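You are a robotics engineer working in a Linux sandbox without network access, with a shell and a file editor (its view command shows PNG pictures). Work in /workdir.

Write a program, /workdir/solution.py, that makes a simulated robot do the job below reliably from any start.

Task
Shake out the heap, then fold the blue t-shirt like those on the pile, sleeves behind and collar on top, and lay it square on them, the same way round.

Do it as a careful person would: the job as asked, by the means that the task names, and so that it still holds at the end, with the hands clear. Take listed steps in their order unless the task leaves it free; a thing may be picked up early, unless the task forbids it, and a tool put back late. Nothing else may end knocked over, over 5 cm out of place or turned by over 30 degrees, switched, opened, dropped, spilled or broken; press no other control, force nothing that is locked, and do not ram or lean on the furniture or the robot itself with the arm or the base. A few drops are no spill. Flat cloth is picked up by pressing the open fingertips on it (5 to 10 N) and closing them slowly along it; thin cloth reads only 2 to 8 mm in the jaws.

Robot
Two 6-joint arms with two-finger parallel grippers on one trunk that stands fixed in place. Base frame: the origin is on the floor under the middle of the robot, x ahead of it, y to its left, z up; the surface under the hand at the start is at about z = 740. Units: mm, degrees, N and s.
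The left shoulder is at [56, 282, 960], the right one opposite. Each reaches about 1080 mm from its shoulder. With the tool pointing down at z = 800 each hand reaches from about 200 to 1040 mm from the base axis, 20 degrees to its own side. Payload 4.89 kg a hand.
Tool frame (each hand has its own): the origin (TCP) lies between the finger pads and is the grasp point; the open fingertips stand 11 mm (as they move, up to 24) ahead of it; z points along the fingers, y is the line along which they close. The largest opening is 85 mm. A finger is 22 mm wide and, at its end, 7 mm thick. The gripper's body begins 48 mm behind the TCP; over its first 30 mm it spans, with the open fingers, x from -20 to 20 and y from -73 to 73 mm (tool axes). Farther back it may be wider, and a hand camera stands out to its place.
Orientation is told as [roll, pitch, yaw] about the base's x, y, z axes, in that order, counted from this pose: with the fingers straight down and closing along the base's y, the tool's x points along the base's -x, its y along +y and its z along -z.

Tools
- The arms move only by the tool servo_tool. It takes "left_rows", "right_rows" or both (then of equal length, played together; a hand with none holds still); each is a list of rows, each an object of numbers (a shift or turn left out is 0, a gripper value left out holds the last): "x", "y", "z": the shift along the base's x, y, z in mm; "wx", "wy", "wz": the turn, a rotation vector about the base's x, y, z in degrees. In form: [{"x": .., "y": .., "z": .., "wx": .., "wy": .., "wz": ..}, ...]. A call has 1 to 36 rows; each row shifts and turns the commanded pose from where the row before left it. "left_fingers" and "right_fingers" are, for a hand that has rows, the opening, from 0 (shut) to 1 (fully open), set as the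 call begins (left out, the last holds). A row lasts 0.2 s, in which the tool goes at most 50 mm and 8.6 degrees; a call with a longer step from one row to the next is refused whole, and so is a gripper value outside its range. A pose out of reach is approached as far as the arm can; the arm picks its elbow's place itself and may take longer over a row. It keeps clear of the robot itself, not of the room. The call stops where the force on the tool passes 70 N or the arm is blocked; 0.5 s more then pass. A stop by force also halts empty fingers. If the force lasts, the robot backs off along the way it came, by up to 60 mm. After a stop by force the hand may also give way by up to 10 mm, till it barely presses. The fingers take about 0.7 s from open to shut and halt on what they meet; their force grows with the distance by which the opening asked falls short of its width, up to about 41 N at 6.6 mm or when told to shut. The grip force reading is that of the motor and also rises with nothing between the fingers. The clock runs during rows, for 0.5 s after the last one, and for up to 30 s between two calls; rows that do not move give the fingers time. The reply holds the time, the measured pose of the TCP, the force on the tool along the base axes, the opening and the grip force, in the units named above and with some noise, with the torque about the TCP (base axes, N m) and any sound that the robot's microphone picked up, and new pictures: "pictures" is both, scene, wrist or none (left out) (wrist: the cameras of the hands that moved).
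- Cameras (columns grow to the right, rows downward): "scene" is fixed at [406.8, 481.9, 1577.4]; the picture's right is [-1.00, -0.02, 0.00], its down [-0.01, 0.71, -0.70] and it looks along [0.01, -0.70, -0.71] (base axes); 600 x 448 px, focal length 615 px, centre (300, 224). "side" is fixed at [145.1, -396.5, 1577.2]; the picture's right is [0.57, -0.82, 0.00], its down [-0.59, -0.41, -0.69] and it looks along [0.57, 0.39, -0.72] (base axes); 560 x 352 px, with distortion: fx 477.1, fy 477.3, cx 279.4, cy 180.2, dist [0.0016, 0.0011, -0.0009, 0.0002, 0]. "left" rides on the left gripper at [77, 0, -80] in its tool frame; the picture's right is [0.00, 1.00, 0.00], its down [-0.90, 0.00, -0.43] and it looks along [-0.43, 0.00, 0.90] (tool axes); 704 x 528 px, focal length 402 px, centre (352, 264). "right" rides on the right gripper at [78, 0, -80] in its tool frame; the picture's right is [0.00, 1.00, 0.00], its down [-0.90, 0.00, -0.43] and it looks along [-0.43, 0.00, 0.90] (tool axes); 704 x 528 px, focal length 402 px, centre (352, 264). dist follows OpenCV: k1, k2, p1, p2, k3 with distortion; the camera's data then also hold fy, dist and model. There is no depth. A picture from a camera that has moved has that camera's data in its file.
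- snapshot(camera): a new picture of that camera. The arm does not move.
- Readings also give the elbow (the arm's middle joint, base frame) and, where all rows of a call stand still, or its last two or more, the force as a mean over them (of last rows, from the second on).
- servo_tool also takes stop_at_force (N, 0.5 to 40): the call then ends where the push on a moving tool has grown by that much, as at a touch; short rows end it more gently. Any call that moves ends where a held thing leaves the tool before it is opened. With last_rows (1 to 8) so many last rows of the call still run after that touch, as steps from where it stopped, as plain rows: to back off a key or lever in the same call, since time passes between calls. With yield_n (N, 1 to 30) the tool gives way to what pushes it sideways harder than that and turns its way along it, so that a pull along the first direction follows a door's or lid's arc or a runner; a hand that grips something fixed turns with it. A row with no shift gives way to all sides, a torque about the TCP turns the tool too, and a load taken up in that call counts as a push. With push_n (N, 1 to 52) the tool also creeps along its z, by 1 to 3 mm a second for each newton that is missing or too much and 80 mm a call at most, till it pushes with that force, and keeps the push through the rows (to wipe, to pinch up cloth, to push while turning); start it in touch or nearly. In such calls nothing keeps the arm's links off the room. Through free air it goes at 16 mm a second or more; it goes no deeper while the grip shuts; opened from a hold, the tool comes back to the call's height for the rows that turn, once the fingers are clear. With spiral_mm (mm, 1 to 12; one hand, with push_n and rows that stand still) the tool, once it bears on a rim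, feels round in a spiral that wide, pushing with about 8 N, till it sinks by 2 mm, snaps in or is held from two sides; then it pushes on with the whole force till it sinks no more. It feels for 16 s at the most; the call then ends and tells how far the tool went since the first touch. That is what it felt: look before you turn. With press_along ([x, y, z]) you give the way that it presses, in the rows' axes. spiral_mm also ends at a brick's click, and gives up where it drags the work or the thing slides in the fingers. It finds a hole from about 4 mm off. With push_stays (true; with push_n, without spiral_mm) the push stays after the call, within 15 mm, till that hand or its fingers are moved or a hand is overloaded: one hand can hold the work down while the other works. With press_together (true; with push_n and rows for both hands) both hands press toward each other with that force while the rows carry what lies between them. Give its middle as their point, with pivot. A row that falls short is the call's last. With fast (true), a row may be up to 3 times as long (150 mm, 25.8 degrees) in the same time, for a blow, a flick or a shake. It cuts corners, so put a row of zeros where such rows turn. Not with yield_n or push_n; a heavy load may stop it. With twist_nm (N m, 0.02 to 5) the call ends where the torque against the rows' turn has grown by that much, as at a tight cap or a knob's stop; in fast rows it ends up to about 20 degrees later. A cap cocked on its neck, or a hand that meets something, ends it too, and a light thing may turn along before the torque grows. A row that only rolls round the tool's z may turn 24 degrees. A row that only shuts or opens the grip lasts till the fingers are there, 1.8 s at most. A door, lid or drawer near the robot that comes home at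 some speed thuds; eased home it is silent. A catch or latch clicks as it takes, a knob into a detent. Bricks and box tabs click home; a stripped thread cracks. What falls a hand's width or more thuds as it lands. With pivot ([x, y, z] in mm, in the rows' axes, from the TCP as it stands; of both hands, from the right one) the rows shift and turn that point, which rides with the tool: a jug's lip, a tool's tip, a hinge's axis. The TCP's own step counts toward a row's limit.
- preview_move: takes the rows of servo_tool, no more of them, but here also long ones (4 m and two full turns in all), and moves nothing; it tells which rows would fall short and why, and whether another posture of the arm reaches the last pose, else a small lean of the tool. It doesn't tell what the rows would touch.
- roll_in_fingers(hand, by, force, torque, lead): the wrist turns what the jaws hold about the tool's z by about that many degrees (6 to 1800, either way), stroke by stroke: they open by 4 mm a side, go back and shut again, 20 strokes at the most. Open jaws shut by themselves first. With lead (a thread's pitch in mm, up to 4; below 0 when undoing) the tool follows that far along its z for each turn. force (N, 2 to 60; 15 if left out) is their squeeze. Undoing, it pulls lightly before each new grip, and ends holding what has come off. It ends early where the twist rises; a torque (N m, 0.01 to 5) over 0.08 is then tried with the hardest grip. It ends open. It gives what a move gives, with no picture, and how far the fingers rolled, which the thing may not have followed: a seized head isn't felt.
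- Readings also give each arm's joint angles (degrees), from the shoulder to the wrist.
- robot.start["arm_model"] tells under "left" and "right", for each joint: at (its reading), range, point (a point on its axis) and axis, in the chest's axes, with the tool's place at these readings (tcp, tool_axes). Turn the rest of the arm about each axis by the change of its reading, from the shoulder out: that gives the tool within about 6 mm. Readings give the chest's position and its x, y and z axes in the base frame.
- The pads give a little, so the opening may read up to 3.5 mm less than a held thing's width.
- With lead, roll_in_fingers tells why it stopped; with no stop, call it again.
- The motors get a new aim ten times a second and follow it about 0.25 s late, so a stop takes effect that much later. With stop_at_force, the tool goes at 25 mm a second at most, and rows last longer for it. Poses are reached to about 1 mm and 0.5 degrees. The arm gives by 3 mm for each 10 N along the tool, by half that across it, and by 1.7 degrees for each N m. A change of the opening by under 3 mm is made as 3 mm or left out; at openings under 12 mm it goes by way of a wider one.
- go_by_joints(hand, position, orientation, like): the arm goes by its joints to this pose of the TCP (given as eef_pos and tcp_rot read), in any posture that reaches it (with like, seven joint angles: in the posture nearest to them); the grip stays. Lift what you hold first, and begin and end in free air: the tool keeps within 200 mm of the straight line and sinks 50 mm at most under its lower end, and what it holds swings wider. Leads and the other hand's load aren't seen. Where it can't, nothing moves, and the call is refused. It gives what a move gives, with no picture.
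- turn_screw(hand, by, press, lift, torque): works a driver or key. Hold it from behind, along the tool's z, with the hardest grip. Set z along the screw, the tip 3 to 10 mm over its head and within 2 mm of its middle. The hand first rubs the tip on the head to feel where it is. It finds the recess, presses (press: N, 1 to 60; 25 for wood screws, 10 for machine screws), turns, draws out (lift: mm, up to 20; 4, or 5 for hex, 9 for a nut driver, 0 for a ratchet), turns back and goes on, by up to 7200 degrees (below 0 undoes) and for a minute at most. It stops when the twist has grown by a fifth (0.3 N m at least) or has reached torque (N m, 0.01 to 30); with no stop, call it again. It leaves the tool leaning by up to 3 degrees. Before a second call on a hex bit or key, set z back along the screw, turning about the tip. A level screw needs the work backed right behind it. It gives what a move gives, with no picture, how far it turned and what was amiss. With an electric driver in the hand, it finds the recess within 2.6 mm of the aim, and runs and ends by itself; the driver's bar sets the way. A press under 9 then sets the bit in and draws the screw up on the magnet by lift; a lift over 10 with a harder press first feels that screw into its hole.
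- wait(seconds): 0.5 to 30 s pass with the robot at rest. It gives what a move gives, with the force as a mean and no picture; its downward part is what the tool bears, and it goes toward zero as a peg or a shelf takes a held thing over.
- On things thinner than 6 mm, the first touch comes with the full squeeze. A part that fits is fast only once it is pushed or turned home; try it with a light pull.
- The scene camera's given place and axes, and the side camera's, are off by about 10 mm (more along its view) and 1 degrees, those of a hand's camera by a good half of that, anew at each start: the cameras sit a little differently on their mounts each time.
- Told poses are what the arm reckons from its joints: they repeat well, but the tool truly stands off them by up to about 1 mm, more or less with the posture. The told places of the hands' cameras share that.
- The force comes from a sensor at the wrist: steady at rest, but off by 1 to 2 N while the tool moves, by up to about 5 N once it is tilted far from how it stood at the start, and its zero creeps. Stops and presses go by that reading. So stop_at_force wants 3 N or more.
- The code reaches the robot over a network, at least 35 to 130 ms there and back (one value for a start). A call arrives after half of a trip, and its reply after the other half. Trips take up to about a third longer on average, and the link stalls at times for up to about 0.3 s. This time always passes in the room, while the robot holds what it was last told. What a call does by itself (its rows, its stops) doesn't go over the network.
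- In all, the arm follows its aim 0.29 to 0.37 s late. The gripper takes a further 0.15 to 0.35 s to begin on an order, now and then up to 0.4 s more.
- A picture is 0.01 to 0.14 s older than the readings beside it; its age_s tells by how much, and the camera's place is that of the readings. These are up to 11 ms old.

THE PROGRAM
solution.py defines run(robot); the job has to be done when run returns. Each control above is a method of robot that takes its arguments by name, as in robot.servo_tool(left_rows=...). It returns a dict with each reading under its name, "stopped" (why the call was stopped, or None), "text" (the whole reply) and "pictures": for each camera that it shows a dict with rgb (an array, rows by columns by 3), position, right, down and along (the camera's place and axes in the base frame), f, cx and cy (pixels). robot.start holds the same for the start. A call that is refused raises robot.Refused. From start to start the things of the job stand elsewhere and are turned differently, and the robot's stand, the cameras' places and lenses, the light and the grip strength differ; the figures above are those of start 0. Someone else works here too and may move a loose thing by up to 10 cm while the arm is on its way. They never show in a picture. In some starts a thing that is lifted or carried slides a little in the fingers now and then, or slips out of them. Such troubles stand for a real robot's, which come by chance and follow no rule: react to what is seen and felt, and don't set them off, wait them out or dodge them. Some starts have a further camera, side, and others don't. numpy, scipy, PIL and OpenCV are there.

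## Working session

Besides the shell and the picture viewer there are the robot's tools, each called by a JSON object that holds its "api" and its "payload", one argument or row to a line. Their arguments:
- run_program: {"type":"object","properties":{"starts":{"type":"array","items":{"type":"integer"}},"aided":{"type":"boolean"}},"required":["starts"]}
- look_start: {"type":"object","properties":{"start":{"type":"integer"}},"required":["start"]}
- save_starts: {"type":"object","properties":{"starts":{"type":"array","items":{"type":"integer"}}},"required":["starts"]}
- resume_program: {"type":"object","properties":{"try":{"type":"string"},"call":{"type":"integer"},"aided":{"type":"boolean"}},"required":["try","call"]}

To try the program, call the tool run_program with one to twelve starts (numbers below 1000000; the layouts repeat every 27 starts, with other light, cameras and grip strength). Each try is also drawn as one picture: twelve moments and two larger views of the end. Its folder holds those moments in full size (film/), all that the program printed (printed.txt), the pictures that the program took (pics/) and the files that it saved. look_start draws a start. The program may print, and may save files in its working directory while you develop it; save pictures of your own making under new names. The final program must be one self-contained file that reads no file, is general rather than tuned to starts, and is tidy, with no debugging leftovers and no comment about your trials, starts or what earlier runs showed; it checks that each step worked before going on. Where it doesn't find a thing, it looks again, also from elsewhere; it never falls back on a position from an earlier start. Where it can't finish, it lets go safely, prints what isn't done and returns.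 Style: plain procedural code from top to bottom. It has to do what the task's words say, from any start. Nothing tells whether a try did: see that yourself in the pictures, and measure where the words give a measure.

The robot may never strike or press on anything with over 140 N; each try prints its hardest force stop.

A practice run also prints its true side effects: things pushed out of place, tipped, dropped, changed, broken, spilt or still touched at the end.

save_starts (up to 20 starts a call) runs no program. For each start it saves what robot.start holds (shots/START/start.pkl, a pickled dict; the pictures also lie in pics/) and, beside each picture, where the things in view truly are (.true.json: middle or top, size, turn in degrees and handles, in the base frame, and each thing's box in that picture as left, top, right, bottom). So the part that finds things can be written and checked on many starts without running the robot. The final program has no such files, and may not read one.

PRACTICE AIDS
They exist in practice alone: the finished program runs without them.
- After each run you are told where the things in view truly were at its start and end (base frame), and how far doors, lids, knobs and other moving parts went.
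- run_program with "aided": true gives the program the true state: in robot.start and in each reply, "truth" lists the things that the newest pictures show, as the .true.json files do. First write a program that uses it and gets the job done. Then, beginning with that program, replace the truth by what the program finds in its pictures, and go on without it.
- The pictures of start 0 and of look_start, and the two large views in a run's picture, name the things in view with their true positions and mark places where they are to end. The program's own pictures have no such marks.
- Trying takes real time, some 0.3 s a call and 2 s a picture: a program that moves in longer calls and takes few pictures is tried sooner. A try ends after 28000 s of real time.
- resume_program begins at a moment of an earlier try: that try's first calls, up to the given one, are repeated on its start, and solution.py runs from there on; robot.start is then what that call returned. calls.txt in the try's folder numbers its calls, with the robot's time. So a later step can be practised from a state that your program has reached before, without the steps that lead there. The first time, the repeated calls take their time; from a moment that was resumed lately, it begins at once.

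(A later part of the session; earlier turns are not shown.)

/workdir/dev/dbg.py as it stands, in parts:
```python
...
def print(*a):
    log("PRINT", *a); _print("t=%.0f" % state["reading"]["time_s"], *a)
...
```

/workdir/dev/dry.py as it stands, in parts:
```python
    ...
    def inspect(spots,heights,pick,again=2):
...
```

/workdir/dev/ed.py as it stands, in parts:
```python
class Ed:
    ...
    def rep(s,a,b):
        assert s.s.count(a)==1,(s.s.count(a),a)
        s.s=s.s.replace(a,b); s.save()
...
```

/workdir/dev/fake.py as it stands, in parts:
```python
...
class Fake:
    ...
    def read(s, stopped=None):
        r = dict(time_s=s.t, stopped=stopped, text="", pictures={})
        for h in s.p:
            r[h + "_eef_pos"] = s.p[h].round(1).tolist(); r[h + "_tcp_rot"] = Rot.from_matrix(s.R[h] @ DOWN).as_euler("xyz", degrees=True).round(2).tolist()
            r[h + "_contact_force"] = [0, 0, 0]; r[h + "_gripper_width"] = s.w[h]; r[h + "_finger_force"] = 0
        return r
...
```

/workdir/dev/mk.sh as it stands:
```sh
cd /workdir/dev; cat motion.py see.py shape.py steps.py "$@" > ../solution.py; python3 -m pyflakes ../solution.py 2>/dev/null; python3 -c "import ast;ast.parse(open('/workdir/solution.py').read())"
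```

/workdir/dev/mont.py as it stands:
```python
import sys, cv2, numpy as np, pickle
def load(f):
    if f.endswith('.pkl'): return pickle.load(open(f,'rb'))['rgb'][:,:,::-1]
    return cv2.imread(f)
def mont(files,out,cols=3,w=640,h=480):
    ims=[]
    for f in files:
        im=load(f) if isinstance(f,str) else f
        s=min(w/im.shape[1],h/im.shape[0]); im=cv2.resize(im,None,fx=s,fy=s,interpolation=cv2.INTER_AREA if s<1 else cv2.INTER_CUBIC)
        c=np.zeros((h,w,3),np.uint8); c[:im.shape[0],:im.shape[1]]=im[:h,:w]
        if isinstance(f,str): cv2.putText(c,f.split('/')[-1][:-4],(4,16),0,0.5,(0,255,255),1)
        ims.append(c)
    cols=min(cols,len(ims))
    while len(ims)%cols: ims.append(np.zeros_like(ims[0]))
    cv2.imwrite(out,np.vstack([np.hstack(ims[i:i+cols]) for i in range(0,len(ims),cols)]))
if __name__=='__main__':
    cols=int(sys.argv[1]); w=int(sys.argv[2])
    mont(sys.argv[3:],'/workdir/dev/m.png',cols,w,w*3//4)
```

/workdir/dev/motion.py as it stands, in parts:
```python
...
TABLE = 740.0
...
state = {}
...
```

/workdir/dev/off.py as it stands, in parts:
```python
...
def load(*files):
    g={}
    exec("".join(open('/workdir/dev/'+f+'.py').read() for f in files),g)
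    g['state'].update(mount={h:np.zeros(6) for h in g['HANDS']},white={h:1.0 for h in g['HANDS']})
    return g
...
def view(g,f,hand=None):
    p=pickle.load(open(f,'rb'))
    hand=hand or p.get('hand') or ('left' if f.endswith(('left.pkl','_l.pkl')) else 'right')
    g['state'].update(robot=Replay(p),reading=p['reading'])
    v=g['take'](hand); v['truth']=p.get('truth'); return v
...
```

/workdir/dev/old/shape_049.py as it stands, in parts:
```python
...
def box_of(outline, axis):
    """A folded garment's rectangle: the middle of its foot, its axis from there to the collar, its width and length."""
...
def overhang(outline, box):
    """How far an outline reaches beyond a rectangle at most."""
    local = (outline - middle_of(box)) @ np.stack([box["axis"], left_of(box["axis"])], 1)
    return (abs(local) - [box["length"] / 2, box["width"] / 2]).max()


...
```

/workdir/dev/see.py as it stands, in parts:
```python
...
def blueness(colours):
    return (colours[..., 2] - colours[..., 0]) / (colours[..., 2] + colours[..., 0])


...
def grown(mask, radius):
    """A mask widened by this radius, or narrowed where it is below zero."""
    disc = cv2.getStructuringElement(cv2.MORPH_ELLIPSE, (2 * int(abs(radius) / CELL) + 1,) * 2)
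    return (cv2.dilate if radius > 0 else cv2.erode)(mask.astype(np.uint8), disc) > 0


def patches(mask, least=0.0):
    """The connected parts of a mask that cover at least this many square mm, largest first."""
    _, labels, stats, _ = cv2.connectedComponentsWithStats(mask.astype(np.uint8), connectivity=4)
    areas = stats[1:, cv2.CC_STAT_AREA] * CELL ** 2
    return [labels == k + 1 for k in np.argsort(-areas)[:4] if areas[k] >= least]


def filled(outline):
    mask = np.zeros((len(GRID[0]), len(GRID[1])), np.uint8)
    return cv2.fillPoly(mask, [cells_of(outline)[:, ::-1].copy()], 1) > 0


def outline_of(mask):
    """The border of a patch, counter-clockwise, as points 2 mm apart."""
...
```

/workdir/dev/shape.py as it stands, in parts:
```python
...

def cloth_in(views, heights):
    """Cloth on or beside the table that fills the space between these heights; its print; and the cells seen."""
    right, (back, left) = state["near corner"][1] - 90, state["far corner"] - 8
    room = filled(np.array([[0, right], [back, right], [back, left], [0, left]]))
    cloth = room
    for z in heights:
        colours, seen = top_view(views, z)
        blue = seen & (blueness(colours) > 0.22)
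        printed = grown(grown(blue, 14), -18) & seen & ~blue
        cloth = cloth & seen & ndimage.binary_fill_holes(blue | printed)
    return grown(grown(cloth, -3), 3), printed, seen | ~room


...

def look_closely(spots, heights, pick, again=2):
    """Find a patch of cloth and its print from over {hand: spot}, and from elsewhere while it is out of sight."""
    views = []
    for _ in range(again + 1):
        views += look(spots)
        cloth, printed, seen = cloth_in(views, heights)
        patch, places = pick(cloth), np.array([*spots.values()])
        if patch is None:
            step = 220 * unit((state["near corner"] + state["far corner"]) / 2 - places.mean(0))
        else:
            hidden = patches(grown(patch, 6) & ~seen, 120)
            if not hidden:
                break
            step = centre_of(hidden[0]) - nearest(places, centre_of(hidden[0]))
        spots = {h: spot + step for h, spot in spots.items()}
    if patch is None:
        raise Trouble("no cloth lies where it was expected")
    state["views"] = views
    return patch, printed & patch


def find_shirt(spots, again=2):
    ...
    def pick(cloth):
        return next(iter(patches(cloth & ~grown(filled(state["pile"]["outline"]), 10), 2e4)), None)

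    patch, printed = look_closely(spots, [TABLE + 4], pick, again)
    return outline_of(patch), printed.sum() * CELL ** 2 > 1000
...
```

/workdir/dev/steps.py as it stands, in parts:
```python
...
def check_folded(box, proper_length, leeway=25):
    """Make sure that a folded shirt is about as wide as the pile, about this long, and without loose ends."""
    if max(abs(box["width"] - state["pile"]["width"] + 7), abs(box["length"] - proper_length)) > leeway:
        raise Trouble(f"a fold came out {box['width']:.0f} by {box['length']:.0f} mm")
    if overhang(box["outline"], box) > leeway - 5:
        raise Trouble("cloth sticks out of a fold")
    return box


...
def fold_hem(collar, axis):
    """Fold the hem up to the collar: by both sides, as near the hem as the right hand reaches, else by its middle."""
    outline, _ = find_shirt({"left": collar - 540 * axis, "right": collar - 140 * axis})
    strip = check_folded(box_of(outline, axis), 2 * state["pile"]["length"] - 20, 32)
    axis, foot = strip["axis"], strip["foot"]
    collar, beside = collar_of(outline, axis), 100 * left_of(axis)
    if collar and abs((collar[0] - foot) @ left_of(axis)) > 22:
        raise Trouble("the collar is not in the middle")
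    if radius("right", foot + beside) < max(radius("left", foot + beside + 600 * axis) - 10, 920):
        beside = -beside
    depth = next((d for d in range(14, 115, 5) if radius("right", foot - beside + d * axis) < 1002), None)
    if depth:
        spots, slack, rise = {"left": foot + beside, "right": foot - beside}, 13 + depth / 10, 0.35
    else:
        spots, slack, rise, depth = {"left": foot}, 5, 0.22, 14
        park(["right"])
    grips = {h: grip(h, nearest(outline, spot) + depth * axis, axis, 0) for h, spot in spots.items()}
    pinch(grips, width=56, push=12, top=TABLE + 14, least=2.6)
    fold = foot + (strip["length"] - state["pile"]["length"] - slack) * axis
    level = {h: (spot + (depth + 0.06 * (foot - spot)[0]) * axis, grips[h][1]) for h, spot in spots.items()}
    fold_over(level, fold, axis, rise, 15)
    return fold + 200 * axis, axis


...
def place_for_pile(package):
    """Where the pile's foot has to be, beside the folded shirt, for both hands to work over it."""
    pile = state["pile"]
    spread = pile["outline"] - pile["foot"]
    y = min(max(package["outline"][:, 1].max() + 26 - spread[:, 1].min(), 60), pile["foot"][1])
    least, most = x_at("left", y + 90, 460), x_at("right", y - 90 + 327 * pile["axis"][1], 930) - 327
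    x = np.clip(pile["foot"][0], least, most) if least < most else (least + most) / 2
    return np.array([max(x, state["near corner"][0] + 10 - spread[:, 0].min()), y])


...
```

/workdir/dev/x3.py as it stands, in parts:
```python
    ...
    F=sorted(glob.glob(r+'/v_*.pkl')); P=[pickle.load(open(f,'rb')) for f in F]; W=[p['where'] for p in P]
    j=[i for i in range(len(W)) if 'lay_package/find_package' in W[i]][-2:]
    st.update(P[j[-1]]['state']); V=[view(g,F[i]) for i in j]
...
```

```bash
cd /workdir/dev; cat motion.py; cat x4.py; cat fm.py; cat dry.py
```

```text
"""Shake out a t-shirt, fold it like those on the pile and lay it square on them.

The shirt is hung from a sleeve, shaken and caught at its lowest corner, laid out, and taken up along
the line of its first fold. Laid face down, it gets its other side and its hem folded in. The package
is then hung from its folded edge and laid face up on the pile. Where both hands cannot reach the
pile, the pile is drawn nearer first and pushed back to its place afterwards.
"""
import cv2
import numpy as np
from scipy import ndimage
from scipy.optimize import least_squares
from scipy.spatial.transform import Rotation

HANDS = ("left", "right")
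SHOULDER = {"left": np.array([60.0, 420.0]), "right": np.array([60.0, -420.0])}
X, Y = np.eye(2)
UP = np.array([0.0, 0.0, 1.0])
DOWN = np.diag([-1.0, 1.0, -1.0])
MIRROR = np.diag([1.0, -1.0, 1.0])
CAMERA_AT = np.array([77.0, 0.0, -80.0])
FINGERTIP = 24.0
LINK_RADII = np.array([57, 57, 57, 57, 78, 78, 57])
STILL = {"x": 0.0}
TOUCH = "changed by as much"
TABLE = 740.0
PILE_TOP = TABLE + 39
PUSH_HEIGHT = TABLE + 14.5
CELL = 2.0
ATTEMPTS = 10
GRID = np.arange(0, 1400, CELL), np.arange(-900, 1400, CELL)

state = {}


class Trouble(Exception):
    """A step did not come out as planned."""


class Missed(Trouble):
    """A grasp failed and left the cloth as it was, so the step can be tried again."""


# ---------------------------------------------------------------- geometry

def length(v):
    return np.linalg.norm(v, axis=-1)


def unit(v):
    return v / length(v)[..., None]


def heading(v):
    return np.degrees(np.arctan2(v[1], v[0]))


def toward(degrees):
    return np.array([np.cos(np.radians(degrees)), np.sin(np.radians(degrees))])


def angle_between(start, end):
    return (heading(end) - heading(start) + 180) % 360 - 180


def left_of(v):
    return np.array([-v[1], v[0]])


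def at(spot, z):
    return np.array([spot[0], spot[1], z], float)


def turn(axis, degrees):
    return Rotation.from_rotvec(np.asarray(axis, float) * degrees, degrees=True).as_matrix()


def tool(yaw, lean=0.0, way=X):
    """Fingers down with this yaw, then leaned so that they point along a level direction."""
    return turn(at(-left_of(way), 0), lean) @ turn(UP, yaw) @ DOWN


def position(hand):
    return np.array(state["reading"][hand + "_eef_pos"], float)


def attitude(hand):
    return Rotation.from_euler("xyz", state["reading"][hand + "_tcp_rot"], degrees=True).as_matrix() @ DOWN


def opening(hand):
    return state["reading"][hand + "_gripper_width"]


# ---------------------------------------------------------------- arms

def posture(hand, p, R):
    """For a tool pose: the distance from shoulder to wrist, the arm's links as line segments, and the wrist's roll."""
    flip = MIRROR if hand == "right" else np.eye(3)
    p, R = flip @ p, flip @ R @ flip
    along, shoulder = R[:, 2], at(SHOULDER["left"], 960)
    wrist = p - 242 * along
    w = wrist - shoulder
    out = np.sqrt(max(w[0] ** 2 + w[1] ** 2 - 134 ** 2, 1.0))
    swing = np.arctan2(w[1], w[0]) + np.arctan2(134, out)
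    ahead, side = np.array([[np.cos(swing), np.sin(swing), 0], [-np.sin(swing), np.cos(swing), 0]])
    link = unit((along @ ahead) * UP - along[2] * ahead)
    out, up = out - 100 * (link @ ahead), w[2] - 100 * link[2]
    span = np.hypot(out, up)
    bend = np.arccos(np.clip((span ** 2 - 425 ** 2 - 392 ** 2) / (2 * 425 * 392), -1, 1))
    lift = np.arctan2(out, up) - np.arctan2(392 * np.sin(bend), 425 + 392 * np.cos(bend))
    knuckle = wrist - 100 * link
    forearm = knuckle + 127 * side
    elbow = shoulder + 425 * (np.sin(lift) * ahead + np.cos(lift) * UP) - 7 * side
    lens = p + R @ CAMERA_AT
    links = np.array([[p - 60 * along, wrist - 15 * along], [wrist, knuckle - 15 * link],
                      [knuckle, forearm + 15 * side], [forearm, elbow], [elbow, elbow - 130 * side],
                      [elbow - 130 * side, shoulder - 138 * side], [lens, lens]])
    return span, links @ flip, np.degrees(np.arccos(np.clip(-link @ R[:, 0], -1, 1)))


def gaps(one, other):
    """The room between each link of one arm and each link of the other."""
    share = np.linspace(0, 1, 12)[:, None, None]
    points = (one[:, 0] * (1 - share) + one[:, 1] * share)[:, :, None] - other[:, 0]
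    way = other[:, 1] - other[:, 0]
    foot = np.clip((points * way).sum(-1) / ((way * way).sum(-1) + 1e-9), 0, 1)
    return (length(points - foot[..., None] * way).min(0) - LINK_RADII - LINK_RADII[:, None]).ravel()


def overreach(span, links, roll):
    """By how many mm an arm is too stretched, too folded, too near the table and the walls, or too twisted."""
    ends = links.reshape(-1, 3)
    return np.maximum([span - 798, 228 - span, TABLE + 45 - ends[:, 2].min(),
                       *(ends[:, :2].max(0) + 75 - state["far corner"]), 2 * (roll - 162)], 0)


def strain(poses):
    """By how many mm {hand: pose} breaks the limits of reach and room; a hand left out stands still."""
    arms = {h: posture(h, *(poses[h] if h in poses else (position(h), attitude(h)))) for h in HANDS}
    return np.concatenate([overreach(*arms[h]) for h in poses] +
                          [np.maximum(-gaps(arms["left"][1], arms["right"][1]), 0)])


def ease(poses, guess=None):
    """Lean the tools about their fingertips, as little as will bring them within reach and clear of each other."""
    def leaned(leans):
        turned = {h: turn(at(lean, 0), 1) @ poses[h][1] for h, lean in zip(poses, leans.reshape(-1, 2))}
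        return {h: (p + FINGERTIP * (R - turned[h])[:, 2], turned[h]) for h, (p, R) in poses.items()}

    leans = np.zeros(2 * len(poses))
    if strain(poses).any():
        leans = least_squares(lambda v: np.concatenate([0.25 * v, strain(leaned(v))]),
                              leans if guess is None else guess, x_scale=10.0, ftol=1e-3, max_nfev=20).x
    return leaned(leans), leans


def difference(a, b):
    return b[0] - a[0], Rotation.from_matrix(b[1] @ a[1].T).as_rotvec(degrees=True)


def pieces(a, b, step, angle):
    """In how many steps of this size the hands get from poses a to poses b."""
    return max(1, *(int(np.ceil(max(length(np.array(difference(a[h], b[h]))) / [step, angle]))) for h in b))


def servo(**arguments):
    try:
        state["reading"] = state["robot"].servo_tool(**arguments)
    except state["robot"].Refused as refusal:
        raise Trouble(f"a move was refused: {refusal}")
    return state["reading"]["stopped"]


def move(stops, step=45.0, fingers=None, rest=0, **options):
    """Go through a list of {hand: (position, attitude)}. Tells whether a touch ended the move."""
    wanted = last = {h: (position(h), attitude(h)) for h in stops[0]}
    rows, leans = {h: [] for h in last}, None
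    for goal in stops:
        goal = {h: (np.minimum(p, at(state["far corner"] - 55, np.inf)), R) for h, (p, R) in goal.items()}
        way = {h: difference(wanted[h], goal[h]) for h in goal}
        for share in np.linspace(0, 1, pieces(wanted, goal, 130, 30) + 1)[1:]:
            poses, leans = ease({h: (p + share * way[h][0], turn(way[h][1], share) @ R)
                                 for h, (p, R) in wanted.items()}, leans)
            count = pieces(last, poses, step, 8)
            for h in poses:
                row = np.concatenate(difference(last[h], poses[h])) / count
                rows[h] += [dict(zip(("x", "y", "z", "wx", "wy", "wz"), row.tolist()))] * count
            last = poses
        wanted = goal
    for h in rows:
        rows[h] += [STILL] * rest
        if fingers is not None:
            options[h + "_fingers"] = fingers / 85
    for first in range(0, max(map(len, rows.values())), 36):
        part = {h: rows[h][first:first + 36] for h in rows}
        ends = {h: position(h) + [sum(row.get(k, 0) for row in part[h]) for k in "xyz"] for h in rows}
        stopped = servo(**{h + "_rows": part[h] for h in rows}, **options)
        if stopped and TOUCH in stopped:
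            return True
        if stopped and "left the tool" in stopped and min(map(opening, rows)) > 15:
            return move(stops[-1:], step)
        if stopped or max(length(position(h) - ends[h]) for h in rows) > 45:
            raise Trouble(stopped or "a hand fell short of its goal")
    return False


def shift(hands, offset, **options):
    return move([{h: (position(h) + offset, attitude(h)) for h in hands}], **options)


def set_fingers(hands, width, **options):
    servo(**{h + "_rows": [STILL] * 2 for h in hands}, **{h + "_fingers": width / 85 for h in hands}, **options)


def touch_down(hand):
    rows = [{"z": (TABLE - position(hand)[2]) / 3}] * 3
    if TOUCH not in (servo(**{hand + "_rows": rows}, stop_at_force=4) or ""):
        raise Trouble("the fingers found no surface")


def shake(hands, depth, times):
    rows = [{"z": -depth}, STILL, {"z": depth}, STILL] * times
    stopped = servo(**{h + "_rows": rows for h in hands}, fast=True)
    if stopped:
        raise Trouble(stopped)


def let_go(hands, away, width=22):
    """Open a little, slip out of the cloth, and rise clear of it."""
    set_fingers(hands, width)
    shift(hands, at(away, 45), step=25)
    shift(hands, 90 * UP)


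def park(hands):
    """Take empty hands up and out of the way."""
    y = {"left": np.clip(state["far corner"][1] - 320, 300, 640), "right": -500}
    move([{h: (np.array([420, y[h], 1280.0]), tool(-45)) for h in hands}], fingers=85)


from off import *
g=load('motion','see','shape'); st=g['state']
src=open('shape.py').read(); i=src.index('def cloth_in'); j=src.index('def corners_of')
exec(src[i:j].replace('def cloth_in','def cloth_new').replace('grown(grown(blue, 14), -18)','grown(grown(blue, 9), -13)'),g)
globals().update({k:v for k,v in g.items() if callable(v) and k not in('view',)})
from off import view
for r in sorted(glob.glob('/workdir/runs/053*'))+sorted(glob.glob('/workdir/runs/052*')):
    F=sorted(glob.glob(r+'/v_*.pkl')); P=[pickle.load(open(f,'rb')) for f in F]; W=[p['where'] for p in P]; out=[]
    n=0
    while n<len(W):
        m=n
        while m+1<len(W) and W[m+1]==W[n]: m+=1
        if 'find_shirt' in W[n] or 'find_pile' in W[n] or 'survey' in W[n]:
            k=m if 'survey' not in W[n] else m+1
            st.update(P[k]['state'])
            if 'near corner' in st and 'near corner' in P[k]['state']:
                V=[view(g,F[i]) for i in range(n if 'survey' not in W[n] else 0,m+1)]; res=[]
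                for f in (cloth_in,cloth_new):
                    c,p,s=f(V,[744] if 'find_shirt' in W[n] else [762,777])
                    if 'find_shirt' in W[n]: c=c&~grown(filled(st['pile']['outline']),10)
                    q=patches(c)[0]; res.append((q,(p&q).sum()*4))
                out.append('%s %d/%d d%d'%(W[n].replace('/find_shirt/look','').replace('/look','').split('/')[-1][-7:],res[0][1],res[1][1],(res[0][0]^res[1][0]).sum()*4))
        n=m+1
    print(r[-12:],' | '.join(out),flush=True)
"""fm.py RUNS: measure the end of tries of the final build from their pictures"""
from off import *
g=load('motion','see','shape'); st=g['state']; from types import SimpleNamespace as N; G=N(**g)
def pic(f):
    p=json.load(open(f[:-4]+'.json')); p['rgb']=cv2.imread(f)[...,::-1]
    st.update(robot=Replay(p),reading={'left_gripper_width':85}); return G.take('left',arms=())
ims=[]
for r in sys.argv[1:]:
  for r in sorted(glob.glob('/workdir/runs/'+r)):
    s=int(r.split('start')[-1]); c=np.array(LAY[s%27],float); st['near corner'],st['far corner']=c,c+[700,1220]
    F=sorted(glob.glob(r+'/pics/*_left.png'),key=lambda f:int(f.split('/')[-1].split('_')[0])); F=[f for f in F if '000_' not in f]
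    st['white']={'left':1.0}; st['white']={'left':G.white_of([pic(f) for f in F[:2]])}
    home=np.array(PILE[s%27][:2],float); ax=G.toward(PILE[s%27][2]+90)
    def box(f,top,spot):
        v=pic(f); P=G.patches(G.cloth_in([v],[top-17,top-2])[0],5e4); return v,G.box_of(G.outline_of(min(P,key=lambda p:G.length(G.centre_of(p)-spot))),ax)
    v0,b0=box(F[7],779,home); v1,b1=box(F[-1],797,home)
    def over(o,b):
        al,be=(o-b['foot'])@b['axis'],(o-b['foot'])@G.left_of(b['axis']); return be.max()-b['width']/2,-be.min()-b['width']/2,-al.min(),al.max()-b['length']
    col=G.collar_of(b1['outline'],ax); d=(b1['foot']-b0['foot'])
    print(s,'lay %2d'%(s%27),'pile %.0fx%.0f end %.0fx%.0f'%(b0['width'],b0['length'],b1['width'],b1['length']),'| foot off %3.0f %3.0f turn %4.1f'%(d@ax,d@G.left_of(ax),G.angle_between(b0['axis'],b1['axis'])),'| beyond first pile L%3.0f R%3.0f N%3.0f F%3.0f'%over(b1['outline'],b0),'| sticks out %2.0f'%G.overhang(b1['outline'],b1),'| collar',('%3.0f'%((col[0]-b1['foot'])@G.left_of(b1['axis'])) if col else '?'))
    a,b=np.meshgrid(np.arange(400,-50,-1.0),np.arange(195,-195,-1.0),indexing='ij')
    P=b0['foot']+a[...,None]*b0['axis']+b[...,None]*G.left_of(b0['axis']); im=G.sample(v1,np.dstack([P,np.full(a.shape,795.0)]))[0][...,::-1]
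    im=np.ascontiguousarray(np.uint8(np.clip(im*140/np.median(im[150:300,120:270,0]),0,255))); w,l=b0['width']/2,b0['length']
    cv2.rectangle(im,(int(195-w),int(400-l)),(int(195+w),400),(0,255,0),1); cv2.rectangle(im,(int(170-w),int(375-l)),(int(220+w),425),(0,0,255),1)
    cv2.putText(im,str(s),(4,16),0,0.55,(0,0,255),2); ims.append(im)
while len(ims)%4: ims.append(ims[0]*0)
cv2.imwrite('/workdir/dev/m.png',np.vstack([np.hstack(ims[i:i+4]) for i in range(0,len(ims),4)]))
"""dry run of the whole program with made-up outlines"""
from off import *
from fake import Fake
import inspect as insp, time
def shirt():
    half=[(78,0),(120,35),(365,165),(270,275),(228,255),(235,670)]
    notch=[(l,27*(1-(l/78)**2)) for l in np.linspace(-78,78,13)[1:-1]]
    return np.array([(-l,s) for l,s in half[::-1]]+notch+half,float)   # +l: B side
def one(s,loud=False):
    g=load('motion','see','shape','steps'); st=g['state']; c=np.array(LAY[s],float)
    toward,left_of,unit,heading,filled,position=(g[k] for k in 'toward left_of unit heading filled position'.split())
    W=dict(pile=np.array(PILE[s][:2],float),pa=toward(PILE[s][2]+90),stage='heap')
    def place(P,origin,out,flip=1): return origin+P[:,:1]*flip*left_of(out)-P[:,1:]*out
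    def folded(L,w=135): return np.array([(-w,L),(-w,35),(-78,0)]+[(l,27*(1-(l/78)**2)) for l in np.linspace(-78,78,13)[1:-1]]+[(78,0),(w,35),(w,L)],float)
    def half(point,normal):
        return (np.dstack(np.meshgrid(*g['GRID'],indexing='ij'))-point)@normal>0
    def inspect(spots,heights,pick,again=2):
        g['look'](spots); who=[f.function for f in insp.stack(0)]
        cloth=filled(place(folded(351),W['pile']+175*W['pa'],W['pa'])); pr=cloth&False
        if 'lift_by_tip' in who:
            m=c+[270,390]; cloth|=filled(np.array([m+105*toward(a) for a in range(0,360,20)]))|filled(m+np.array([(0,-50),(-60,-140),(-100,-120),(-50,0)]))
        elif 'lay_face_up' in who:
            spot,way=W['A']; A=spot-200*way+310*left_of(way); out=toward(heading(way)-131)
            cloth|=filled(place(shirt(),A+160*out+348*left_of(out),out))&half(A,-left_of(way))
        elif 'lay_face_down' in who:
            S=position('right')[:2]; m=filled(place(shirt(),S+[-138,-60],-g['Y'])); cloth|=m; pr=m
        elif 'fold_far_side' in who:
            e=W['e']; cloth|=filled(place(shirt(),e+[138,0],-g['Y']))&half(e,g['X'])
        elif 'fold_hem' in who: cloth|=filled(place(folded(670,138),W['e']+[138,0],-g['Y']))
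        elif 'find_shirt' in who:
            cloth|=filled(place(folded(352,138),W['e']+[138,0],-g['Y'])) if 'up' not in W else filled(place(folded(355,142),W['up'][0]+355*W['up'][1],W['up'][1])); pr=cloth if 'up' in W else pr
        st['views']=[]
        p=pick(cloth); return p,pr&p
    def wrap(name,after=None,before=None):
        f=g[name]
        def w(*a,**k):
            if before: before(*a)
            r=f(*a,**k)
            if after: after(r,*a)
            return r
        g[name]=w
    def sight(spot,az,d):
        R=g['tool'](az,66,toward(az)); g['move']([{'left':(spot-d*R[:,2],R)}],fingers=85,rest=2)
        return position('left'),position('right')-[0,0,755]
    g.update(look_closely=inspect,take=lambda h:{'hand':h},white_of=lambda v:1,rough_table=lambda v:np.r_[c,c+[700,1220]],fit_table=lambda v,e:e,check_unmoved=lambda *a:0,sight_lowest_corner=sight)
    def ft():
        g['survey_table'](380); st['pile']=g['find_pile'](W['pile']); return c+[270,390]
    g['find_things']=ft
    wrap('lay_diagonally',lambda r:W.update(A=r)); wrap('lay_face_down',lambda r:W.update(e=r))
    wrap('lay_package',lambda r,p,a,foot,axis,top:W.update(up=(foot if top<750 else foot*0-999,axis)))
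    wrap('draw_pile',None,lambda o:(W.update(pile=W['pile']+o),print('  draw',o.round(),'foot',(st['pile']['foot']+o).round())))
    wrap('push_pile',lambda r,m,n,d,way,t:(W.update(pile=W['pile']+way-0.2*(way@left_of(n))*left_of(n)),print('  push',way.round())))
    gr=g['grip']
    def grip(h,spot,line,usual):
        r=gr(h,spot,line,usual); ch=(heading(r[1][:,1])-heading(line)+90)%180-90; ln=np.degrees(np.arccos(min(1,-r[1][2,2])))
        if abs(ch)+ln>12: print('  grip turned',round(ch),'lean',round(ln),h,spot.round(),[f.function for f in insp.stack(0)[1:3]])
        return r
    g['grip']=grip
    rs=g['raise_and_stretch']
    def ras(right,way,span,*a): f.taut=span; return rs(right,way,span,*a)
    g['raise_and_stretch']=ras
    f=Fake(g,loud=loud); print('layout',s,c,PILE[s]); t=time.time(); g['run'](f); print('  sim %.0f s, cpu %.0f'%(f.t,time.time()-t))
if __name__=='__main__':
    a=sys.argv[1:]; loud='v' in a; a=[int(x) for x in a if x!='v']
    for s in a or LAY: one(s,loud)
```

```bash
cd /workdir/dev; cat ed.py; cat off.py | head -50; cp steps.py old/steps_053.py; python3 - <<'E'
from ed import Ed
e=Ed('shape.py')
e.rep('''def cloth_in(views, heights):
    """Cloth on or beside the table that fills the space between these heights; its print; and the cells seen."""
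    right, (back, left) = state["near corner"][1] - 90, state["far corner"] - 8
    room = filled(np.array([[0, right], [back, right], [back, left], [0, left]]))
    cloth = room
''','''def cloth_in(views, heights, without=()):
    """Cloth that fills the space between these heights, outside these outlines; its print; and the cells seen."""
    right, (back, left) = state["near corner"][1] - 90, state["far corner"] - 8
    room = filled(np.array([[0, right], [back, right], [back, left], [0, left]]))
    for outline in without:
        room &= ~grown(filled(outline), 10)
    cloth = room
''')
e.rep("blue = seen & (blueness(colours) > 0.22)","blue = room & seen & (blueness(colours) > 0.22)")
e.rep("def look_closely(spots, heights, pick, again=2):","def look_closely(spots, heights, pick, again=2, without=()):")
e.rep("cloth, printed, seen = cloth_in(views, heights)","cloth, printed, seen = cloth_in(views, heights, without)")
e.rep('''        return next(iter(patches(cloth & ~grown(filled(state["pile"]["outline"]), 10), 2e4)), None)

    patch, printed = look_closely(spots, [TABLE + 4], pick, again)''','''        return next(iter(patches(cloth, 2e4)), None)

    patch, printed = look_closely(spots, [TABLE + 4], pick, again, [state["pile"]["outline"]])''')
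E
diff shape.py old/shape_049.py
```

```text
class Ed:
    def __init__(s,f): s.f=f; s.s=open(f).read()
    def rep(s,a,b):
        assert s.s.count(a)==1,(s.s.count(a),a)
        s.s=s.s.replace(a,b); s.save()
    def between(s,a,b,new):
        i=s.s.index(a); j=s.s.index(b,i+1); s.s=s.s[:i]+new+s.s[j:]; s.save()
    def save(s): open(s.f,'w').write(s.s)
"""offline helpers: load module, build views from saved pictures"""
import pickle, sys, glob, json, numpy as np, cv2
sys.path.insert(0,'/workdir/dev')
from mont import mont
LAY={22:(200,-422),24:(300,-422),0:(215,-450),1:(245,-580),2:(400,-615),3:(395,-420),4:(505,-325),5:(452,-585),6:(340,-280),7:(350,30),8:(448,-155),9:(295,-528),10:(408,-430),11:(445,-545),12:(445,-370),13:(398,-320),14:(243,-380),15:(495,-495),16:(405,-328),17:(295,-130),18:(548,-467),19:(195,-527),20:(445,-530),21:(288,-643),23:(300,-120),25:(492,-515),26:(365,-75)}
def load(*files):
    g={}
    exec("".join(open('/workdir/dev/'+f+'.py').read() for f in files),g)
    g['state'].update(mount={h:np.zeros(6) for h in g['HANDS']},white={h:1.0 for h in g['HANDS']})
    return g
class Replay:
    def __init__(s,p): s.p=p
    def snapshot(s,camera): return {"pictures":{camera:s.p}}
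def view(g,f,hand=None):
    p=pickle.load(open(f,'rb'))
    hand=hand or p.get('hand') or ('left' if f.endswith(('left.pkl','_l.pkl')) else 'right')
    g['state'].update(robot=Replay(p),reading=p['reading'])
    v=g['take'](hand); v['truth']=p.get('truth'); return v
def show(g,colours,box,marks=(),lines=(),text='',seen=None,zoom=1):
    im=np.clip(colours[...,::-1]*190,0,255).astype(np.uint8).copy()
    if seen is not None: im[~seen]//=3
    a=g['cells_of'](np.array(box[:2])); b=g['cells_of'](np.array(box[2:]))
    a=np.maximum(a,0); im=np.ascontiguousarray(im[a[0]:b[0],a[1]:b[1]][::-1,::-1]); b=a+im.shape[:2]
    im=cv2.resize(im,None,fx=zoom,fy=zoom,interpolation=cv2.INTER_CUBIC)
    def px(p):
        c=(np.asarray(p,float)[...,:2]-g['spots_of']([0,0]))/g['CELL']
        return np.rint(np.stack([(b[1]-0.5-c[...,1])*zoom,(b[0]-0.5-c[...,0])*zoom],-1)).astype(np.int32)
    for l in lines: cv2.polylines(im,[px(l)],True,(0,255,0),1)
    for name,p in marks:
        q=tuple(map(int,px(p))); col=(0,0,255) if name[:1].isupper() else (0,255,255)
        cv2.circle(im,q,2,col,-1); cv2.putText(im,name,(q[0]+4,q[1]),0,0.4,col,1)
    cv2.putText(im,str(text),(3,14),0,0.5,(0,0,255),1)
    return im
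def truth(s):
    return json.load(open(glob.glob('/workdir/shots/%d/pics/*scene.true.json'%(s%27))[0]))['things']

LAY={k:(round(x/50)*50,round((y+22)/50)*50-22) for k,(x,y) in LAY.items()}
LAY[0]=(250,-472); LAY[9]=(300,-522); LAY[15]=(500,-472); LAY=dict(sorted(LAY.items()))

PILE={0:(530,508,-105),1:(477,382,-91),2:(709,338,-100),3:(621,598,-91),4:(791,655,-92),5:(736,370,-83),6:(630,691,-93),7:(584,997,-94),8:(727,800,-97),9:(607,440,-85),10:(724,529,-94),11:(713,455,-98),12:(759,574,-81),13:(639,619,-85),14:(564,581,-95),19:(543,438,-99),20:(738,429,-88),21:(533,332,-84),22:(412,550,-89),24:(546,522,-83),25:(785,472,-86),26:(563,943,-90),
15:(790,500,-90),16:(690,640,-90),17:(590,840,-90),18:(810,510,-80),23:(590,840,-90)}
3,4c3,4
< def cloth_in(views, heights, without=()):
<     """Cloth that fills the space between these heights, outside these outlines; its print; and the cells seen."""
---
> def cloth_in(views, heights):
>     """Cloth on or beside the table that fills the space between these heights; its print; and the cells seen."""
7,8d6
<     for outline in without:
<         room &= ~grown(filled(outline), 10)
12c10
<         blue = room & seen & (blueness(colours) > 0.22)
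---
>         blue = seen & (blueness(colours) > 0.22)
92c90
< def look_closely(spots, heights, pick, again=2, without=()):
---
> def look_closely(spots, heights, pick, again=2):
97c95
<         cloth, printed, seen = cloth_in(views, heights, without)
---
>         cloth, printed, seen = cloth_in(views, heights)
116c114
<         return next(iter(patches(cloth, 2e4)), None)
---
>         return next(iter(patches(cloth & ~grown(filled(state["pile"]["outline"]), 10), 2e4)), None)
118c116
<     patch, printed = look_closely(spots, [TABLE + 4], pick, again, [state["pile"]["outline"]])
---
>     patch, printed = look_closely(spots, [TABLE + 4], pick, again)
```

```bash
cd /workdir/dev; cat > x4.py <<'E'
from off import *
g=load('motion','see','shape'); st=g['state']
src=open('old/shape_049.py').read(); i=src.index('def cloth_in'); j=src.index('def corners_of')
exec(src[i:j].replace('def cloth_in','def cloth_old'),g)
globals().update({k:v for k,v in g.items() if callable(v) and k not in('view',)})
from off import view
for r in sorted(glob.glob('/workdir/runs/053*'))+sorted(glob.glob('/workdir/runs/052*')):
    F=sorted(glob.glob(r+'/v_*.pkl')); P=[pickle.load(open(f,'rb')) for f in F]; W=[p['where'] for p in P]; out=[]
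    n=0
    while n<len(W):
        m=n
        while m+1<len(W) and W[m+1]==W[n]: m+=1
        if 'find_shirt' in W[n] or 'find_pile' in W[n] or 'survey' in W[n]:
            k=m if 'survey' not in W[n] else m+1
            st.update(P[k]['state'])
            if 'near corner' in st and 'near corner' in P[k]['state']:
                V=[view(g,F[i]) for i in range(n if 'survey' not in W[n] else 0,m+1)]; res=[]
                sh='find_shirt' in W[n]
                c,p,s=cloth_old(V,[744] if sh else [762,777])
                if sh: c=c&~grown(filled(st['pile']['outline']),10)
                q=patches(c)[0]; res.append((q,(p&q).sum()*4))
                c,p,s=cloth_in(V,[744] if sh else [762,777],[st['pile']['outline']] if sh else [])
                q=patches(c)[0]; res.append((q,(p&q).sum()*4))
                d=(res[0][0]^res[1][0]).sum()*4
                if d: out.append('%s %d/%d d%d'%(W[n].replace('/find_shirt/look','').replace('/look','').split('/')[-1][-12:],res[0][1],res[1][1],d))
                if d and 'find_package' in W[n]:
                    for q,_ in res:
                        b=box_of(outline_of(q),X); out.append('box %.0f x %.0f over %.0f'%(b['width'],b['length'],overhang(b['outline'],b)))
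        n=m+1
    print(r[-12:],' | '.join(out),flush=True)
E
time python3 x4.py
```

```text
053_start169 Traceback (most recent call last):
  File "/workdir/dev/x4.py", line 28, in <module>
    b=box_of(outline_of(q),X); out.append('box %.0f x %.0f over %.0f'%(b['width'],b['length'],overhang(b['outline'],b)))
                           ^
NameError: name 'X' is not defined

real	0m25.923s
user	0m26.131s
sys	0m2.996s
```

```bash
cd /workdir/dev; sed -i "s/box_of(outline_of(q),X)/box_of(outline_of(q),-g['Y'])/" x4.py; time python3 x4.py
```

```text
053_start169 
053_start196 find_package 48/0 d48 | box 247 x 337 over 13 | box 247 x 337 over 8
053_start223 
053_start250 find_package 188/0 d188 | box 247 x 338 over 27 | box 246 x 338 over 8
052_start135 
052_start136 
052_start139 
052_start142 
052_start143 
052_start144 
052_start147 
052_start149 
052_start152 
052_start155 
052_start158 
052_start159 
real	3m37.895s
user	3m43.355s
sys	0m21.423s
```

```bash
cd /workdir/dev; python3 - <<'E'
from ed import Ed
e=Ed('steps.py')
e.rep('state["pile"]["width"] + 7)','state["pile"]["width"] + 10)')
e.rep('{"left": foot}, 5, 0.22, 14','{"left": foot}, 9, 0.22, 14')
e.rep('''    y = min(max(package["outline"][:, 1].max() + 26 - spread[:, 1].min(), 60), pile["foot"][1])
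''','''    edge = package["outline"][:, 1].max()
    y = min(max(edge + (35 if edge < 300 else 27) - spread[:, 1].min(), 60), pile["foot"][1])
''')
e=Ed('dry.py')
e.rep("def inspect(spots,heights,pick,again=2):","def inspect(spots,heights,pick,again=2,without=()):")
e.rep("        st['views']=[]\n","        st['views']=[]\n        for o in without: cloth&=~g['grown'](filled(o),10)\n")
E
time python3 dry.py 2>&1 | tail -150
```

```text
layout 0 [ 250. -472.] (530, 508, -105)
  draw [ 128. -392.] foot [488. 162.]
  push [-60. 374.]
  push [-99.  27.]
  sim 243 s, cpu 2
layout 1 [ 250. -572.] (477, 382, -91)
  draw [ 131. -325.] foot [432.  60.]
  push [-140.  324.]
  push [-21.   0.]
  sim 238 s, cpu 2
layout 2 [ 400. -622.] (709, 338, -100)
  draw [   0. -309.] foot [536.  60.]
  push [-13. 311.]
  sim 232 s, cpu 3
layout 3 [ 400. -422.] (621, 598, -91)
  grip turned 5 lean 8 right [688. 270.] ['fold_hem', 'retried']
  draw [  34. -461.] foot [479. 140.]
  push [-44. 460.]
  sim 233 s, cpu 2
layout 4 [ 500. -322.] (791, 655, -92)
  grip turned -20 lean 28 right [ 999. -196.] ['fold_far_side', 'retried']
      row 15 wrist hand -16 [743. 276. 933.] [566. 229. 933.]
      row 16 wrist hand -16 [750. 285. 914.] [559. 261. 913.]
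  141.7 n=19 retried/fold_hem/pinch/move [770, 625, -16, 84, 11, 0, 0] [756, 295, 894] [-2, 3, 0] [553, 293, 894] [2, -3, 0] gap
  draw [ -91. -491.] foot [524. 170.]
  push [109. 490.]
  sim 238 s, cpu 3
layout 5 [ 450. -572.] (736, 370, -83)
  draw [  -4. -288.] foot [557.  60.]
  push [ 14. 289.]
  sim 231 s, cpu 3
layout 6 [ 350. -272.] (630, 691, -93)
      row 15 wrist hand -16 [677. 326. 933.] [498. 279. 933.]
      row 16 wrist hand -16 [683. 335. 914.] [492. 311. 913.]
  141.1 n=19 retried/fold_hem/pinch/move [770, 560, -16, 89, 11, 0, 0] [689, 345, 894] [-1, 3, 0] [486, 343, 894] [2, -3, 0] gap
  draw [  45. -473.] foot [500. 228.]
  push [-61. 474.]
  sim 236 s, cpu 3
layout 7 [350.  28.] (584, 997, -94)
  grip turned -20 lean 28 right [813. 195.] ['lay_face_up', 'retried']
  grip turned -15 lean 34 right [887. 152.] ['fold_far_side', 'retried']
  draw [ -40. -485.] foot [369. 524.]
  grip turned 0 lean 12 right [630. 324.] ['hang_package', 'lay_package']
  push [ 42. 485.]
  sim 237 s, cpu 3
layout 8 [ 450. -172.] (727, 800, -97)
  grip turned 25 lean 26 right [860. 105.] ['lay_face_up', 'retried']
  grip turned -10 lean 26 right [949. -49.] ['fold_far_side', 'retried']
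  grip turned 15 lean 24 right [501. 444.] ['fold_hem', 'retried']
  draw [ -76. -473.] foot [476. 349.]
  push [ 81. 472.]
  sim 237 s, cpu 3
layout 9 [ 300. -522.] (607, 440, -85)
  draw [   0. -365.] foot [432.  60.]
  push [  8. 366.]
  sim 230 s, cpu 2
layout 10 [ 400. -422.] (724, 529, -94)
  grip turned 5 lean 8 right [688. 270.] ['fold_hem', 'retried']
  draw [ -10. -385.] foot [539. 156.]
  push [  6. 385.]
  sim 234 s, cpu 2
layout 11 [ 450. -522.] (713, 455, -98)
  draw [   0. -403.] foot [539.  77.]
  push [-14. 406.]
  sim 234 s, cpu 3
layout 12 [ 450. -372.] (759, 574, -81)
  grip turned 5 lean 12 right [703. 270.] ['fold_hem', 'retried']
  draw [ -79. -411.] foot [506. 136.]
  push [113. 417.]
  sim 235 s, cpu 2
layout 13 [ 400. -322.] (639, 619, -85)
      row 15 wrist hand -16 [671. 276. 933.] [494. 229. 933.]
      row 16 wrist hand -16 [678. 285. 914.] [487. 261. 913.]
  140.9 n=19 retried/fold_hem/pinch/move [725, 560, -16, 84, 11, 0, 0] [684, 295, 894] [-2, 3, 0] [481, 293, 894] [2, -3, 0] gap
  draw [  23. -445.] foot [487. 159.]
  push [-18. 445.]
  sim 235 s, cpu 3
layout 14 [ 250. -372.] (564, 581, -95)
  draw [ 101. -431.] foot [489. 165.]
  push [-136.  434.]
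  sim 234 s, cpu 2
layout 15 [ 500. -472.] (790, 500, -90)
  grip turned -20 lean 22 right [ 999. -271.] ['fold_far_side', 'retried']
  grip turned 0 lean 12 right [755. 218.] ['fold_hem', 'retried']
  draw [ -50. -413.] foot [564.  87.]
  push [ 63. 413.]
  sim 233 s, cpu 3
layout 16 [ 400. -322.] (690, 640, -90)
      row 15 wrist hand -16 [671. 276. 933.] [494. 229. 933.]
      row 16 wrist hand -16 [678. 285. 914.] [487. 261. 913.]
  141.9 n=19 retried/fold_hem/pinch/move [725, 560, -16, 84, 11, 0, 0] [684, 295, 894] [-2, 3, 0] [481, 293, 894] [2, -3, 0] gap
  draw [   0. -479.] foot [514. 161.]
  push [ -0. 479.]
  sim 238 s, cpu 3
layout 17 [ 300. -122.] (590, 840, -90)
  grip turned -5 lean 18 right [905.   4.] ['fold_far_side', 'retried']
  grip turned 25 lean 34 right [459. 494.] ['fold_hem', 'retried']
  draw [  23. -479.] foot [437. 361.]
  push [-30. 479.]
  sim 235 s, cpu 3
layout 18 [ 550. -472.] (810, 510, -80)
  grip turned -40 lean 32 right [1049. -272.] ['fold_far_side', 'retried']
  grip turned 5 lean 22 right [803. 218.] ['fold_hem', 'retried']
  draw [ -54. -395.] foot [583.  84.]
  push [ 85. 401.]
  sim 237 s, cpu 3
layout 19 [ 200. -522.] (543, 438, -99)
  draw [  78. -383.] foot [447.  82.]
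  push [-106.  387.]
  sim 232 s, cpu 2
layout 20 [ 450. -522.] (738, 429, -88)
  draw [   0. -363.] foot [562.  60.]
  push [  4. 363.]
  sim 232 s, cpu 2
layout 21 [ 300. -622.] (533, 332, -84)
  draw [  74. -254.] foot [432.  60.]
  push [-86. 253.]
  sim 229 s, cpu 1
layout 22 [ 200. -422.] (412, 550, -89)
  draw [ 240. -413.] foot [476. 134.]
  push [-195.  415.]
  push [-83.  -1.]
  sim 243 s, cpu 1
layout 23 [ 300. -122.] (590, 840, -90)
  grip turned -5 lean 18 right [905.   4.] ['fold_far_side', 'retried']
  grip turned 25 lean 34 right [459. 494.] ['fold_hem', 'retried']
  draw [  23. -479.] foot [437. 361.]
  push [-30. 479.]
  sim 235 s, cpu 1
layout 24 [ 300. -422.] (546, 522, -83)
  draw [ 105. -367.] foot [476. 133.]
  push [-120.  365.]
  sim 232 s, cpu 1
layout 25 [ 500. -522.] (785, 472, -86)
  grip turned -20 lean 22 right [ 999. -321.] ['fold_far_side', 'retried']
  draw [ -43. -400.] foot [566.  60.]
  push [ 60. 402.]
  sim 234 s, cpu 1
layout 26 [350. -72.] (563, 943, -90)
  grip turned -15 lean 14 right [791. 150.] ['lay_face_up', 'retried']
  grip turned -15 lean 30 right [929.  52.] ['fold_far_side', 'retried']
  grip turned 25 lean 32 right [481. 484.] ['fold_hem', 'retried']
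  draw [  17. -533.] foot [405. 410.]
  push [-20. 533.]
  sim 238 s, cpu 1
real	1m2.263s
user	1m2.559s
sys	0m0.914s
```

```bash
cd /workdir/dev; sh mk.sh; cp ../solution.py old/final_054.py; wc -l ../solution.py; awk 'length>120' ../solution.py | wc -l
```

```text
1077 ../solution.py
0
```

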